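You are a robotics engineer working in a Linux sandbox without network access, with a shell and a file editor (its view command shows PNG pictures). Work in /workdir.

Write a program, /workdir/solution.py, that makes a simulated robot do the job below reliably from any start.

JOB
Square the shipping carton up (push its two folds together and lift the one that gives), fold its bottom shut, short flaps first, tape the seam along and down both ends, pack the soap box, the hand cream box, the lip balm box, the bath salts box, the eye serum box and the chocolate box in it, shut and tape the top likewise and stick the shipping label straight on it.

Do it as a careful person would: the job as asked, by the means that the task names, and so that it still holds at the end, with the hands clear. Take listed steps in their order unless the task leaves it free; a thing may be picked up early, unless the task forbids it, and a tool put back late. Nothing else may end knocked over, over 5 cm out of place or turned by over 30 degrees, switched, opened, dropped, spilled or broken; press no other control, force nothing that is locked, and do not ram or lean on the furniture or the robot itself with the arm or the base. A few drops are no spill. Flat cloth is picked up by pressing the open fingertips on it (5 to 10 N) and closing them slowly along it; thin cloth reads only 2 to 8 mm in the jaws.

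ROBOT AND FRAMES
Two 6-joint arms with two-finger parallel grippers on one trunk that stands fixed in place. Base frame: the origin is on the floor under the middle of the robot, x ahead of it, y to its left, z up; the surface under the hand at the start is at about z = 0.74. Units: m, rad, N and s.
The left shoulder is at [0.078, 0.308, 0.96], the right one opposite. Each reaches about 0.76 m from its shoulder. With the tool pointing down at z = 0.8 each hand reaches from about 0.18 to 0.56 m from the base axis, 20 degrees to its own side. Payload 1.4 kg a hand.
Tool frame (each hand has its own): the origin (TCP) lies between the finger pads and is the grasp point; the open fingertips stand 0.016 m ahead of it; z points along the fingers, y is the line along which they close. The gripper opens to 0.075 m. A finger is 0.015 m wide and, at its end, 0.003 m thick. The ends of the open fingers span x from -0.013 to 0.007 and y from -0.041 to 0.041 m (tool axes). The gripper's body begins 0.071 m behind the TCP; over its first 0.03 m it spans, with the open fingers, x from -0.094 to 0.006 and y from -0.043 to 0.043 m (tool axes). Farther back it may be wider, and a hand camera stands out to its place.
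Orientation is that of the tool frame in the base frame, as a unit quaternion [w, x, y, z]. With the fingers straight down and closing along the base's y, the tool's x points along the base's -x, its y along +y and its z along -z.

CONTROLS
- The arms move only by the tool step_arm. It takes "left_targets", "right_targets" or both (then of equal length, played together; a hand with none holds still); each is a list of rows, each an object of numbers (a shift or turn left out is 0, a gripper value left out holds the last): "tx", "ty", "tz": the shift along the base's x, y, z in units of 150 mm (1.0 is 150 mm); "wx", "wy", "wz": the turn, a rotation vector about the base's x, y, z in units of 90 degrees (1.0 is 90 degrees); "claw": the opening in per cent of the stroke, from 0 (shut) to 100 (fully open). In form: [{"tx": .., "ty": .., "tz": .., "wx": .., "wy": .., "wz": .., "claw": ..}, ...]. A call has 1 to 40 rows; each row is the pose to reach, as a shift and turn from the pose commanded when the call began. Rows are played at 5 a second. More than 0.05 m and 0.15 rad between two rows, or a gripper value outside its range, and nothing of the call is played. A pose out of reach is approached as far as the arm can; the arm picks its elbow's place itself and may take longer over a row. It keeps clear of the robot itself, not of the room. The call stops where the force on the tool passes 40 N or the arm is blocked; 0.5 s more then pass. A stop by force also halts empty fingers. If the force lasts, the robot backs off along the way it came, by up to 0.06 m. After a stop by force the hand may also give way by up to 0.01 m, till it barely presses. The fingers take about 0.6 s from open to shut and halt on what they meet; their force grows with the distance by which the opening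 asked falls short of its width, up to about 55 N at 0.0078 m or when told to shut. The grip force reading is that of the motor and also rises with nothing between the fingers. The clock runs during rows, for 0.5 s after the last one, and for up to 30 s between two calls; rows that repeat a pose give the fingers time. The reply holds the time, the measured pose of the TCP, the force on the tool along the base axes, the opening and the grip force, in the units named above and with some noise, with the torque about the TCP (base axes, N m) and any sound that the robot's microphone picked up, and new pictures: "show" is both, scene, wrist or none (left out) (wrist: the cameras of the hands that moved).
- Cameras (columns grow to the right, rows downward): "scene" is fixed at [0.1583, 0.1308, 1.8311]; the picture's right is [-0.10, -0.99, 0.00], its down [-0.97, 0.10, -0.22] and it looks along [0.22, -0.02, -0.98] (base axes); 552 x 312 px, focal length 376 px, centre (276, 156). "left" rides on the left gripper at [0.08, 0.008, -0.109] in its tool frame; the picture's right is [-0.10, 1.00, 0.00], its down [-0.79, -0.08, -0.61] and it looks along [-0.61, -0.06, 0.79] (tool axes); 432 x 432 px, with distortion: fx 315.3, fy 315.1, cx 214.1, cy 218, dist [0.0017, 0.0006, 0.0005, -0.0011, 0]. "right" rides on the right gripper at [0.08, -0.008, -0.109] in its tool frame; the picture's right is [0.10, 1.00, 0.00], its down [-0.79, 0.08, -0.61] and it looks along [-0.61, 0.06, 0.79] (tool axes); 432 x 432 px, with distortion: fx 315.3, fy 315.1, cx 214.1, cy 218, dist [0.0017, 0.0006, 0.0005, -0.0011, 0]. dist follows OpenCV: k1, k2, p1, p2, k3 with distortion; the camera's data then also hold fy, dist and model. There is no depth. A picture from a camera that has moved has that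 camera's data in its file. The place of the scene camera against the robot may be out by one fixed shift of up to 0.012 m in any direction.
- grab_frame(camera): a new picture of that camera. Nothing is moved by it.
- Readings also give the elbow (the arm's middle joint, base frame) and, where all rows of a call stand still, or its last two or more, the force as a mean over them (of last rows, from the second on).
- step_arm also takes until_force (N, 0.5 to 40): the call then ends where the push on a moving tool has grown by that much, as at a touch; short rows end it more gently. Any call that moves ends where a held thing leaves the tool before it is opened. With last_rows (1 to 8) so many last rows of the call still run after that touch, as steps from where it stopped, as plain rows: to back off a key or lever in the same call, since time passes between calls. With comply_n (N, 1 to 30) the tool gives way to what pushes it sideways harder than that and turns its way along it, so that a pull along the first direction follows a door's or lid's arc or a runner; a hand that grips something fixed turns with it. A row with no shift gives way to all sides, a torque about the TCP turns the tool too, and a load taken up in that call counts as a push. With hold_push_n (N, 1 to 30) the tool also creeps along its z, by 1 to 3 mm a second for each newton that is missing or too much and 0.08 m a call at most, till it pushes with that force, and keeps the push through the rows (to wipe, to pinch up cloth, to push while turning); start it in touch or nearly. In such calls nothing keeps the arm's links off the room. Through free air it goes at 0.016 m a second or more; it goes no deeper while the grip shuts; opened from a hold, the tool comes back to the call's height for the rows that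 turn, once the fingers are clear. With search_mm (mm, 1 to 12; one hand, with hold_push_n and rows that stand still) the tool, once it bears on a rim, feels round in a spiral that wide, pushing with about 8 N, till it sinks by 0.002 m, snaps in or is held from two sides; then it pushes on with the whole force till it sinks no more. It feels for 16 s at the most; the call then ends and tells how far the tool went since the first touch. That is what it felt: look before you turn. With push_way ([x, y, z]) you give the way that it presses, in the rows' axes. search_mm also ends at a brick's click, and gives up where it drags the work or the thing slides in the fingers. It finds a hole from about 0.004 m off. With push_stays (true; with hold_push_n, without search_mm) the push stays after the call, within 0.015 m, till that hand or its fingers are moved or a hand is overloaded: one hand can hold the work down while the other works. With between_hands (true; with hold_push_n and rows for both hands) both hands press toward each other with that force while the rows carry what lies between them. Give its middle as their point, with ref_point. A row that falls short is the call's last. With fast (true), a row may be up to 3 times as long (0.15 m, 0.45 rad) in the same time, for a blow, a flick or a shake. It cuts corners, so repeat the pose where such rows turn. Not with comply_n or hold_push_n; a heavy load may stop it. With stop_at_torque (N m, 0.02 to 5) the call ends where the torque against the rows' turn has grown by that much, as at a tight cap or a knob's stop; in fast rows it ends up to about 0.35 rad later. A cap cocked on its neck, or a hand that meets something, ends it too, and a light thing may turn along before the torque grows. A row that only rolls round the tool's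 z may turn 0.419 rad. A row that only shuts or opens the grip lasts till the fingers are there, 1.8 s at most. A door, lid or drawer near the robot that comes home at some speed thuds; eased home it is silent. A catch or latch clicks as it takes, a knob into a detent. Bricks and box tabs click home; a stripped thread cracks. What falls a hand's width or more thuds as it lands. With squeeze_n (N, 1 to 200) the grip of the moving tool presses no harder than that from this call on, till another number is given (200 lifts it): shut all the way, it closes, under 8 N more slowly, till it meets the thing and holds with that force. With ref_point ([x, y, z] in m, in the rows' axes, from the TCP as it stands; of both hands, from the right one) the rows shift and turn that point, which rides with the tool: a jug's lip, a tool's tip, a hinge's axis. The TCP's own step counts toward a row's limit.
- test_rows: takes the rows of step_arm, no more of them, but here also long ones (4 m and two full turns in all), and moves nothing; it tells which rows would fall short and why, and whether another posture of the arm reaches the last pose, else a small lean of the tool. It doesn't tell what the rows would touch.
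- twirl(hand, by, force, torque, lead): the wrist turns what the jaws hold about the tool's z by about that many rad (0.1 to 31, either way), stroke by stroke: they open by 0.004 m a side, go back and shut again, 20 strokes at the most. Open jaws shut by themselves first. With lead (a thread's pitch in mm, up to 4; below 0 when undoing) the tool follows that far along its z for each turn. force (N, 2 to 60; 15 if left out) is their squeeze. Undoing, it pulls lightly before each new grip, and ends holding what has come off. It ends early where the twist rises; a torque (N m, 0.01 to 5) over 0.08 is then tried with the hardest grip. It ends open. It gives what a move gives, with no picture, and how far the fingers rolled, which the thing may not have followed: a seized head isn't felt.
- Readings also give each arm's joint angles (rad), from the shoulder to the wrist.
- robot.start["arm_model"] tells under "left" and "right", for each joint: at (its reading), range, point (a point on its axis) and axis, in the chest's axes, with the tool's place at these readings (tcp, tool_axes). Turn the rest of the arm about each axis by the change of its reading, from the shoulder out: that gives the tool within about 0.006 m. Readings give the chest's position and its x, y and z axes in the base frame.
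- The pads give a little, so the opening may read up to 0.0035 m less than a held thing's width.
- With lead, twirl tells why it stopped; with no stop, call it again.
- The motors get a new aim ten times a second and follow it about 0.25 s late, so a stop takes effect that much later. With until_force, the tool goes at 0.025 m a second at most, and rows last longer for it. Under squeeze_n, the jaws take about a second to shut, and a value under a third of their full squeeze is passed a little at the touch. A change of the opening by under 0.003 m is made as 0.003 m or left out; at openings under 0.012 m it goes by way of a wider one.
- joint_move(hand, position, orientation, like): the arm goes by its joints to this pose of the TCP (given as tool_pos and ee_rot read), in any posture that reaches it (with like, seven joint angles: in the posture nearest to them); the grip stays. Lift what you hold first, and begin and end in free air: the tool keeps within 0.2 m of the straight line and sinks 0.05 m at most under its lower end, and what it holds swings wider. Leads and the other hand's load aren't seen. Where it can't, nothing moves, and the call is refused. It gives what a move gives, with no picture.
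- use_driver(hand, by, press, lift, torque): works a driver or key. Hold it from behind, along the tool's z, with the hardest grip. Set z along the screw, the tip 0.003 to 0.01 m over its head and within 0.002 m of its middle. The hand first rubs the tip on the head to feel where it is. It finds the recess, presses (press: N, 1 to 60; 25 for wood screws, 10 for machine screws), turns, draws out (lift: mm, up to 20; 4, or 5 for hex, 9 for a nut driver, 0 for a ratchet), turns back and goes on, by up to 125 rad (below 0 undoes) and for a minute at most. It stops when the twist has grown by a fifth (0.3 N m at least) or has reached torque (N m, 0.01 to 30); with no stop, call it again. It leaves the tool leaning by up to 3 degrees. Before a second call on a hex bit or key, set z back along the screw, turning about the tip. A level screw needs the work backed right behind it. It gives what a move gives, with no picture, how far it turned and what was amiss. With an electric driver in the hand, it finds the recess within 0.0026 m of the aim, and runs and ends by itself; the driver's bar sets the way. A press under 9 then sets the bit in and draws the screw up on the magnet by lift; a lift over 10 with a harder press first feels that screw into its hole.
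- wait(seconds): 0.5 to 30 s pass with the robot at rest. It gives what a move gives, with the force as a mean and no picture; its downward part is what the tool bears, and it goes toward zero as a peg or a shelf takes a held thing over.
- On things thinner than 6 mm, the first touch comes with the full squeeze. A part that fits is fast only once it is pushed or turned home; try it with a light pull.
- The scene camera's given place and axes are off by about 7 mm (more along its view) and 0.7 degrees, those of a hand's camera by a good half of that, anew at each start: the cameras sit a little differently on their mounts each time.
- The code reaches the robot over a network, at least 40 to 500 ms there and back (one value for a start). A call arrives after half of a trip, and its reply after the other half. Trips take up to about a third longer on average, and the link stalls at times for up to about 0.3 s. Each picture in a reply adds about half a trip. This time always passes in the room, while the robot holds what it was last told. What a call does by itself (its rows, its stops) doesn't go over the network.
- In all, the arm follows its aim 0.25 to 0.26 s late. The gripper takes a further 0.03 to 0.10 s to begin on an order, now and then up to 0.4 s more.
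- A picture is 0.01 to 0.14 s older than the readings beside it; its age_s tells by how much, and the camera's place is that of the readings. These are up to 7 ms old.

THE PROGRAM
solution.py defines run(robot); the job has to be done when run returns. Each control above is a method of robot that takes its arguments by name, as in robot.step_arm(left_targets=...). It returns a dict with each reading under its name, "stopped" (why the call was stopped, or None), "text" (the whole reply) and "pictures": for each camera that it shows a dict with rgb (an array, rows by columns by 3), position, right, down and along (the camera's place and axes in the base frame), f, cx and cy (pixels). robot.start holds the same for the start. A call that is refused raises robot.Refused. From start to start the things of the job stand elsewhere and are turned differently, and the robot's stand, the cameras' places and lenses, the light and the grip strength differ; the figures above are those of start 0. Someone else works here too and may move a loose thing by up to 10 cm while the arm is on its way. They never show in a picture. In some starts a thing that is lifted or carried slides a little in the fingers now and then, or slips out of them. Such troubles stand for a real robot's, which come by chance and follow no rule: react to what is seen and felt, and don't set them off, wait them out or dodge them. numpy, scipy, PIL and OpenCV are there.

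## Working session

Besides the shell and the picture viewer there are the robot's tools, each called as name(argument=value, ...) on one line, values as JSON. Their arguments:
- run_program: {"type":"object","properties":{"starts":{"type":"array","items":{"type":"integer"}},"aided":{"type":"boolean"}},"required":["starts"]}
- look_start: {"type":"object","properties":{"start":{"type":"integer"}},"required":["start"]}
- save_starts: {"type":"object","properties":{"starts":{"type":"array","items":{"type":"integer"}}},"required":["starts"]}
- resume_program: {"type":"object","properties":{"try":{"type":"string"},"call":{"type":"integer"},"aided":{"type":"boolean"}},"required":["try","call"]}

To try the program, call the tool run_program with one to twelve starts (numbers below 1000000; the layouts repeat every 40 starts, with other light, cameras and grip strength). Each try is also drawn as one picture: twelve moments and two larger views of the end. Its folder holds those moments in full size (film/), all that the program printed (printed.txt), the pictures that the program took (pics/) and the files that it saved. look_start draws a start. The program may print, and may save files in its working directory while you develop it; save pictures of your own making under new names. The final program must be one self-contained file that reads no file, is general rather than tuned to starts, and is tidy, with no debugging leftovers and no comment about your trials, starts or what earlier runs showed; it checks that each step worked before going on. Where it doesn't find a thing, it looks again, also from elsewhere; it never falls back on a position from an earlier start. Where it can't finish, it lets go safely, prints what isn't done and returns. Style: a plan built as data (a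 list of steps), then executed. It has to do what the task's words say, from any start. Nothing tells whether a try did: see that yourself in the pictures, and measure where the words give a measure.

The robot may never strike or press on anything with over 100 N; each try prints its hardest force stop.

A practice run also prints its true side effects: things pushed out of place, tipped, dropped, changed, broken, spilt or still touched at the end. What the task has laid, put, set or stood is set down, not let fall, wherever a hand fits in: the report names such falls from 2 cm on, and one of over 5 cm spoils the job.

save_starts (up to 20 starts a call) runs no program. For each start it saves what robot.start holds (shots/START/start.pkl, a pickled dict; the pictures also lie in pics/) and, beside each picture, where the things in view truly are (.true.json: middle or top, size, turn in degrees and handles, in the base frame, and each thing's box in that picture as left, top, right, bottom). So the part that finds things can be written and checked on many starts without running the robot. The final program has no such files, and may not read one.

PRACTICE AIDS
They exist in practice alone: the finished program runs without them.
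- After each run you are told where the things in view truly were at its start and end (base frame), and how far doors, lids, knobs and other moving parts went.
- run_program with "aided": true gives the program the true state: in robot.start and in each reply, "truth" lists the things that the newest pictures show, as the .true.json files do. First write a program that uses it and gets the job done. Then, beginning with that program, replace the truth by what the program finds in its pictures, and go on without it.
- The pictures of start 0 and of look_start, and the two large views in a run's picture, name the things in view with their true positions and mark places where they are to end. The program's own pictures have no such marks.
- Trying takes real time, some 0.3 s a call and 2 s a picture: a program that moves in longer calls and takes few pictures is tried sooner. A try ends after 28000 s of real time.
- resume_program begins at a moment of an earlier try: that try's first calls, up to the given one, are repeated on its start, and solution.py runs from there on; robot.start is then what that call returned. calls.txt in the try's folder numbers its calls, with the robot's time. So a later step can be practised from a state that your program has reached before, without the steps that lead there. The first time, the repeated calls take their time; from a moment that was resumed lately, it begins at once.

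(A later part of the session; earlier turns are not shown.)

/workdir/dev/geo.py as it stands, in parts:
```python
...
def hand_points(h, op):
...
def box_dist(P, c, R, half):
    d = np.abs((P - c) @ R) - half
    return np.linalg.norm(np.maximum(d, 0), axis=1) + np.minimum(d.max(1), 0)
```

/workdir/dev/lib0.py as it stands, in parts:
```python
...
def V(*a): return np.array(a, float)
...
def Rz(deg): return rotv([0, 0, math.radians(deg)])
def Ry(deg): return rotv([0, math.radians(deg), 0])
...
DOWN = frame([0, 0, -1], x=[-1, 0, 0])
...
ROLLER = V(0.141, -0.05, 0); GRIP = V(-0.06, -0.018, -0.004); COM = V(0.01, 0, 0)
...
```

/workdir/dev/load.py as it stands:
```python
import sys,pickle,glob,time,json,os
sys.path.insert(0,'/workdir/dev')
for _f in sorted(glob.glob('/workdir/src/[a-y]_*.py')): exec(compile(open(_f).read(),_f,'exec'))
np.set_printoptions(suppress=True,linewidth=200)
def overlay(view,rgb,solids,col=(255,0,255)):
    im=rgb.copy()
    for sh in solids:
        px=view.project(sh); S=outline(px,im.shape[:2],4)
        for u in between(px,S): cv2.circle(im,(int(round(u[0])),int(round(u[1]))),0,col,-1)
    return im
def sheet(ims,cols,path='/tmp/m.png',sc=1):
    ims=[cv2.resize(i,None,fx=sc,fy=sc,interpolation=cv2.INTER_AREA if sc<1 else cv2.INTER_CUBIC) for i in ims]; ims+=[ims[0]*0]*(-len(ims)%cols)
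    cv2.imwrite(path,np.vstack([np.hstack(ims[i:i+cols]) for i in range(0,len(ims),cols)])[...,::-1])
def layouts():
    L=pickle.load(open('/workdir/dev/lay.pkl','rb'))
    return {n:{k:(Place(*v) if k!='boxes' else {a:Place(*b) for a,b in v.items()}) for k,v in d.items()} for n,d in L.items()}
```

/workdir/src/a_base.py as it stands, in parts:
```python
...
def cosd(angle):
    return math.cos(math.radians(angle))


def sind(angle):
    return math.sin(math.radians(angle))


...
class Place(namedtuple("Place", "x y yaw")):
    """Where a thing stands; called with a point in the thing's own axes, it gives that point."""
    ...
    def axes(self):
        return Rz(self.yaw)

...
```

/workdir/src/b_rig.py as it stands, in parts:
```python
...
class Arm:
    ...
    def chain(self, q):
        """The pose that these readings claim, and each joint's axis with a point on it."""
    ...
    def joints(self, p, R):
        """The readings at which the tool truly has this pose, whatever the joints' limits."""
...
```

View /tmp/m.png

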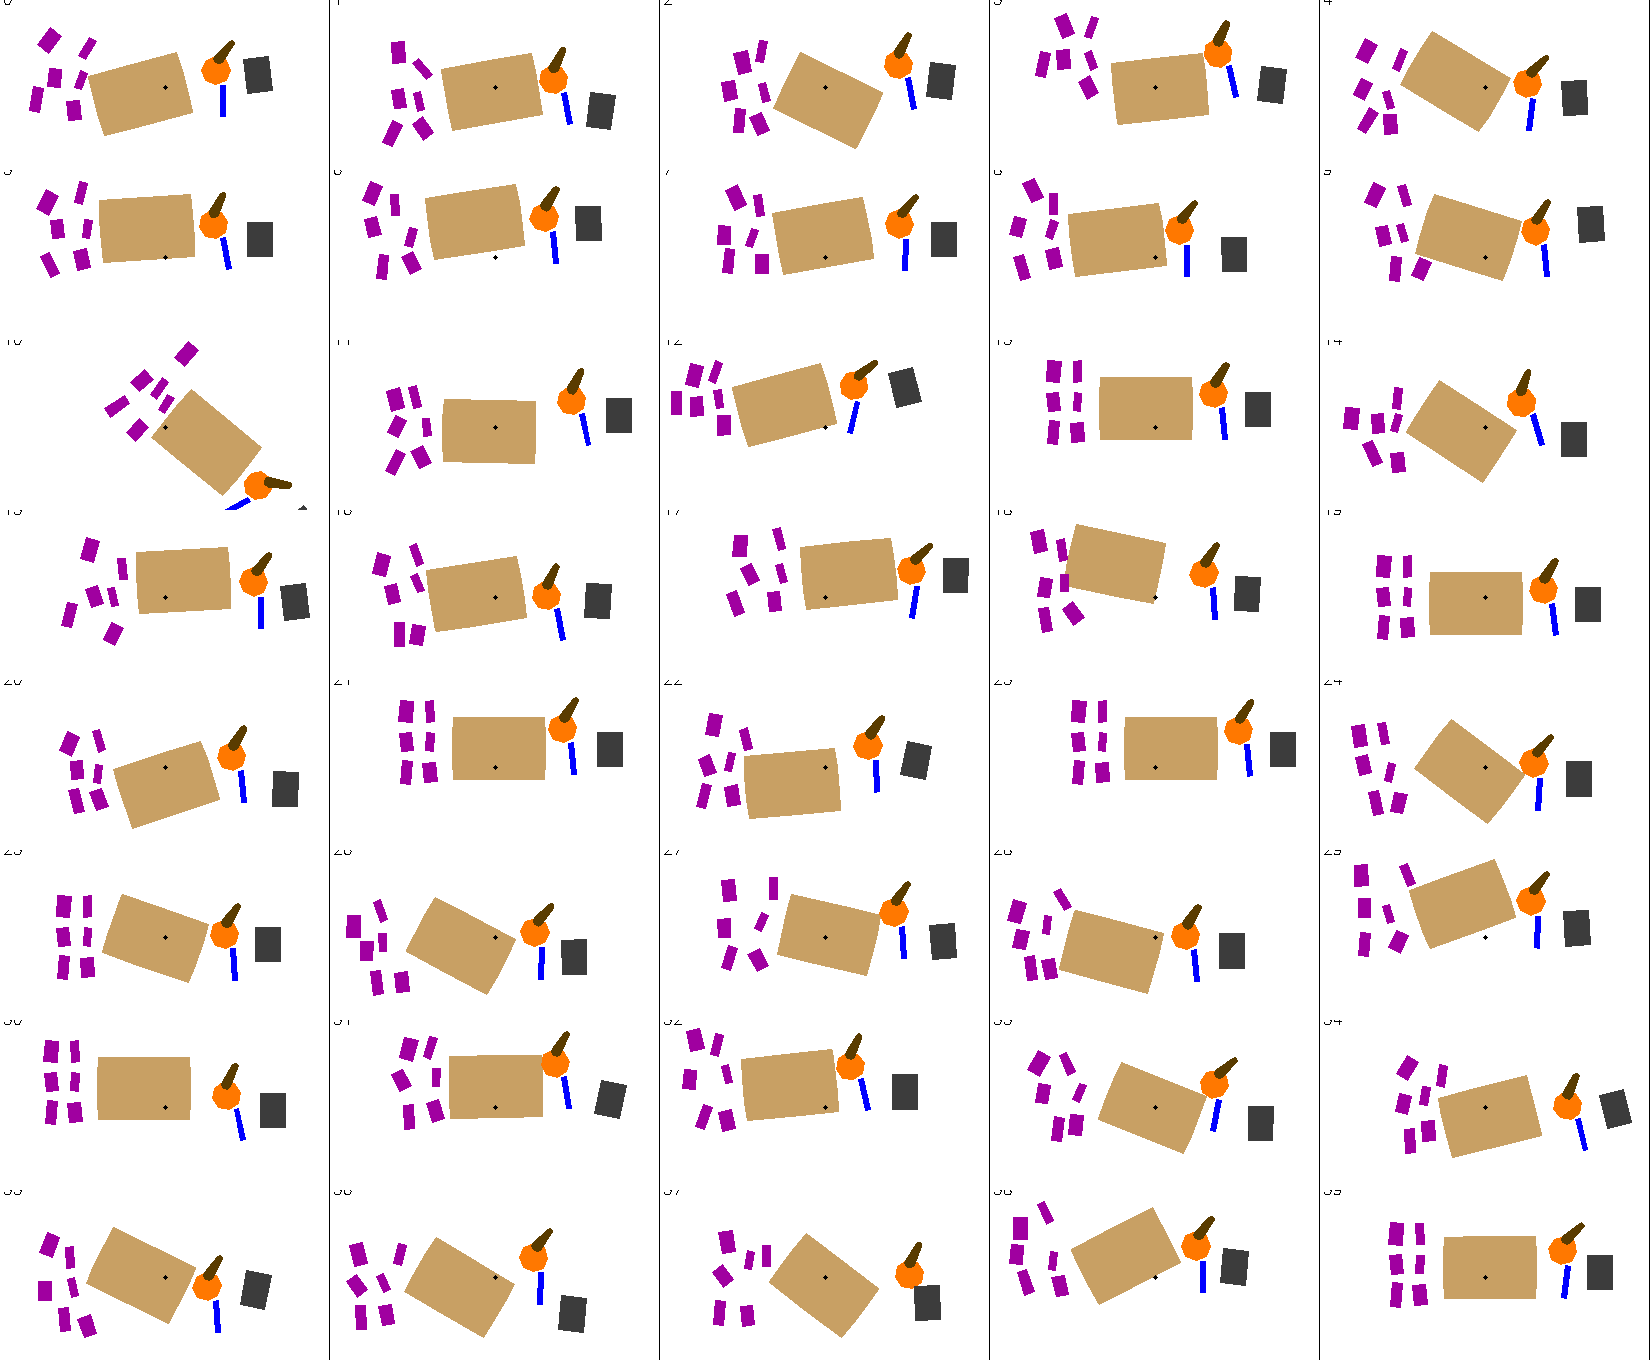

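```bash
cd /workdir
cat > /tmp/t.py <<'EOF'
exec(open('/workdir/dev/load.py').read()); import geo
A=Arm('right'); L=Arm('left'); ROLLER=V(0.142,-0.049,0); GRIP=V(-0.06,-0.018,0); T=Rz(180)@DOWN; P0=geo.hand_points('right',0.022)[0]
def gunR(U): u=V(0,cosd(U),sind(U)); w=V(-1,0,0); return np.stack([u,np.cross(w,u),w],1)
def G(c,top,y,z,U): g=c.axes@gunR(U); return aim(c(0,y,top+z),g@T,ref=T.T@(ROLLER-GRIP))
def shelf(t):
    q=A.joints(t.position,t.R); pts=A.chain(q)[3]; P=P0@t.R.T+t.position
    d=min(geo.box_dist(P,V(0,0,0.5),np.eye(3),V(0.18,0.45,0.39)).min(),geo.box_dist(pts[3:5],V(0,0,0.5),np.eye(3),V(0.18,0.45,0.39)).min()-0.04); return d
for top in (0.916,0.845):
  for U0 in (-40,):
    print('top',top,'U',U0,': wall margin / shelf mm / roll margin')
    for yaw in (0,10,20,30):
        for x in (0.39,0.41,0.43,0.45):
            s=''
            for y in (-0.01,0.03,0.07,0.11):
                c=Place(x,y,yaw); w=[G(c,top,-0.15,-0.058,U0),G(c,top,-0.1255,-0.055,U0),G(c,top,-0.1255,0,U0),G(c,top,-0.12,0.03,-75)]; r=[G(c,top,-0.1,0.012,-104),G(c,top,0.1,0.012,-102),G(c,top,0.15,-0.02,-65)]
                lim=lambda ts:min((min((q-LOWEST).min(),(HIGHEST-q).min()),int(np.minimum(q-LOWEST,HIGHEST-q).argmin())+1) for q in [A.joints(t.position,t.R) for t in ts])
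                a,b=lim(w),lim(r); s+=f' | {a[0]:5.2f}J{a[1]} {min(map(shelf,w+r))*1000:3.0f} {b[0]:5.2f}J{b[1]}'
            print(yaw,x,s)
EOF
python3 /tmp/t.py
```

```text
top 0.916 U -40 : wall margin / shelf mm / roll margin
0 0.39  | -0.02J3  62  0.33J5 | -0.04J3  62  0.30J5 | -0.04J3  62  0.28J5 | -0.02J3  62  0.08J3
0 0.41  |  0.05J3  62  0.37J5 |  0.03J3  62  0.34J5 |  0.03J3  62  0.31J5 |  0.06J3  62 -0.10J3
0 0.43  |  0.13J3  63  0.41J5 |  0.11J3  63  0.38J5 |  0.11J3  63  0.35J5 |  0.12J4  63 -0.26J3
0 0.45  |  0.14J4  68  0.45J5 |  0.13J4  67  0.41J5 |  0.13J4  67  0.32J3 |  0.14J4  67 -0.26J3
10 0.39  |  0.15J4  70  0.49J5 |  0.14J4  69  0.46J5 |  0.14J4  68  0.43J5 |  0.14J4  68  0.41J5
10 0.41  |  0.18J4  78  0.54J5 |  0.16J4  77  0.50J5 |  0.16J4  76  0.47J5 |  0.16J4  76  0.45J5
10 0.43  |  0.21J4  88  0.58J5 |  0.19J4  87  0.54J5 |  0.18J4  87  0.51J5 |  0.19J4  87  0.39J3
10 0.45  |  0.23J4 100  0.62J5 |  0.22J4  99  0.58J5 |  0.21J4  99  0.55J5 |  0.22J4  99  0.31J3
20 0.39  |  0.25J4  99  0.67J5 |  0.23J4  99  0.63J5 |  0.23J4  99  0.60J5 |  0.23J4  99  0.58J5
20 0.41  |  0.28J4 113  0.72J5 |  0.26J4 113  0.68J5 |  0.26J4 113  0.65J5 |  0.26J4 113  0.62J5
20 0.43  |  0.31J4 128  0.76J5 |  0.30J4 128  0.72J5 |  0.29J4 128  0.69J5 |  0.30J4 128  0.66J5
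20 0.45  |  0.35J4 145  0.80J4 |  0.33J4 145  0.76J5 |  0.33J4 145  0.73J5 |  0.33J4 145  0.65J3
30 0.39  |  0.36J4  99  0.62J3 |  0.34J4  99  0.74J3 |  0.34J4  99  0.79J5 |  0.34J4  99  0.76J5
30 0.41  |  0.40J4 113  0.67J3 |  0.38J4 113  0.79J3 |  0.38J4 113  0.81J4 |  0.38J4 113  0.80J5
30 0.43  |  0.44J4 126  0.72J3 |  0.43J4 126  0.80J4 |  0.42J4 126  0.82J4 |  0.42J4 126  0.84J5
30 0.45  |  0.48J4 141  0.77J3 |  0.47J4 141  0.81J4 |  0.46J4 141  0.83J4 |  0.47J4 141  0.87J4
top 0.845 U -40 : wall margin / shelf mm / roll margin
0 0.39  | -0.71J4  -9  0.33J5 | -0.77J4  -9  0.30J5 | -0.78J4  -9  0.28J5 | -0.72J4  -9  0.25J5
0 0.41  | -0.57J4  -9  0.37J5 | -0.61J4  -9  0.34J5 | -0.62J4  -9  0.31J5 | -0.58J4  -9  0.29J5
0 0.43  | -0.45J4  -6  0.41J5 | -0.49J4  -7  0.38J5 | -0.50J4  -7  0.35J5 | -0.46J4  -6  0.30J3
0 0.45  | -0.36J4   5  0.45J5 | -0.39J4   4  0.41J5 | -0.40J4   3  0.38J5 | -0.37J4   4  0.19J3
10 0.39  | -0.33J4   8  0.47J4 | -0.37J4   6  0.46J5 | -0.37J4   6  0.43J5 | -0.37J4   7  0.41J5
10 0.41  | -0.25J4  23  0.48J4 | -0.28J4  21  0.50J5 | -0.29J4  21  0.47J5 | -0.28J4  22  0.45J5
10 0.43  | -0.18J4  40  0.50J4 | -0.21J4  38  0.54J4 | -0.21J4  38  0.51J5 | -0.21J4  39  0.48J5
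10 0.45  | -0.12J4  58  0.51J4 | -0.14J4  57  0.56J4 | -0.14J4  57  0.55J5 | -0.14J4  58  0.52J5
20 0.39  | -0.10J4  55  0.45J4 | -0.12J4  55  0.48J4 | -0.13J4  55  0.53J4 | -0.12J4  55  0.58J5
20 0.41  | -0.04J4  74  0.46J4 | -0.06J4  74  0.50J4 | -0.07J4  74  0.54J4 | -0.06J4  74  0.61J4
20 0.43  |  0.02J4  93  0.47J4 |  0.00J4  93  0.51J4 | -0.01J4  93  0.56J4 | -0.00J4  93  0.62J4
20 0.45  |  0.08J4 112  0.49J4 |  0.06J4 112  0.53J4 |  0.05J4 112  0.58J4 |  0.06J4 112  0.64J4
30 0.39  |  0.10J4  50  0.44J4 |  0.07J4  50  0.46J4 |  0.07J4  50  0.50J4 |  0.07J4  50  0.55J4
30 0.41  |  0.15J4  69  0.45J4 |  0.13J4  69  0.48J4 |  0.13J4  69  0.52J4 |  0.13J4  69  0.57J4
30 0.43  |  0.21J4  88  0.46J4 |  0.19J4  88  0.49J4 |  0.18J4  88  0.53J4 |  0.19J4  88  0.59J4
30 0.45  |  0.27J4 107  0.47J4 |  0.25J4 107  0.51J4 |  0.24J4 107  0.55J4 |  0.25J4 107  0.61J4
```

```bash
cd /workdir; python3 - <<'EOF'
s=open('/tmp/t.py').read()
s=s.replace("for U0 in (-40,):","for U0,gam in ((-40,10),(-40,20),(-30,10)):\n    T=Ry(-gam)@Rz(180)@DOWN").replace("(0,10,20,30)","(10,20,28)").replace("(0.39,0.41,0.43,0.45)","(0.41,)").replace("'U',U0","'U',U0,gam")
open('/tmp/t.py','w').write(s)
EOF
python3 /tmp/t.py
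```

```text
top 0.916 U -40 10 : wall margin / shelf mm / roll margin
10 0.41  |  0.41J3 110  0.54J5 |  0.37J3 108  0.50J5 |  0.35J3 107  0.39J3 |  0.36J3 106 -0.26J3
20 0.41  |  0.60J4 123  0.70J5 |  0.57J4 123  0.67J5 |  0.55J4 123  0.64J5 |  0.54J4 123  0.41J3
28 0.41  |  0.61J5 124  0.81J3 |  0.67J4 124  0.81J5 |  0.65J4 124  0.78J5 |  0.63J4 124  0.67J3
top 0.916 U -40 20 : wall margin / shelf mm / roll margin
10 0.41  |  0.56J3 123  0.57J3 |  0.51J3 123  0.20J3 |  0.48J3 123 -0.26J3 |  0.47J3 123 -0.26J3
20 0.41  |  0.58J5 140  0.73J5 |  0.67J5 140  0.60J3 |  0.77J3 140  0.26J3 |  0.76J3 140 -0.26J3
28 0.41  |  0.50J5 142  0.86J5 |  0.58J5 142  0.81J3 |  0.67J5 142  0.56J3 |  0.76J5 142  0.19J3
top 0.916 U -30 10 : wall margin / shelf mm / roll margin
10 0.41  |  0.25J4  76  0.54J5 |  0.21J4  74  0.50J5 |  0.19J4  72  0.39J3 |  0.17J4  71 -0.26J3
20 0.41  |  0.41J4 123  0.70J5 |  0.37J4 123  0.67J5 |  0.34J4 123  0.64J5 |  0.33J4 123  0.41J3
28 0.41  |  0.55J4 124  0.81J3 |  0.51J4 124  0.81J5 |  0.48J4 124  0.78J5 |  0.46J4 124  0.67J3
top 0.845 U -40 10 : wall margin / shelf mm / roll margin
10 0.41  |  0.10J4  53  0.54J5 |  0.06J4  50  0.50J5 |  0.03J4  49  0.47J5 |  0.03J4  49  0.39J3
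20 0.41  |  0.30J4  75  0.67J3 |  0.26J4  75  0.67J5 |  0.23J4  75  0.64J5 |  0.22J4  75  0.61J5
28 0.41  |  0.45J4  73  0.63J3 |  0.41J4  73  0.75J3 |  0.38J4  73  0.78J5 |  0.37J4  73  0.75J5
top 0.845 U -40 20 : wall margin / shelf mm / roll margin
10 0.41  |  0.48J3  84  0.58J5 |  0.42J4  84  0.56J5 |  0.37J4  82  0.30J3 |  0.35J4  81 -0.26J3
20 0.41  |  0.58J5  84  0.73J5 |  0.62J4  84  0.70J5 |  0.56J4  84  0.67J5 |  0.53J4  84  0.35J3
28 0.41  |  0.50J5  88  0.76J3 |  0.58J5  88  0.82J5 |  0.67J5  88  0.79J5 |  0.69J4  88  0.65J3
top 0.845 U -30 10 : wall margin / shelf mm / roll margin
10 0.41  | -0.10J4  36  0.54J5 | -0.16J4  33  0.50J5 | -0.20J4  31  0.47J5 | -0.22J4  30  0.39J3
20 0.41  |  0.15J4  75  0.67J3 |  0.10J4  75  0.67J5 |  0.06J4  75  0.64J5 |  0.05J4  75  0.61J5
28 0.41  |  0.34J4  73  0.63J3 |  0.29J4  73  0.75J3 |  0.25J4  73  0.78J5 |  0.24J4  73  0.75J5
```

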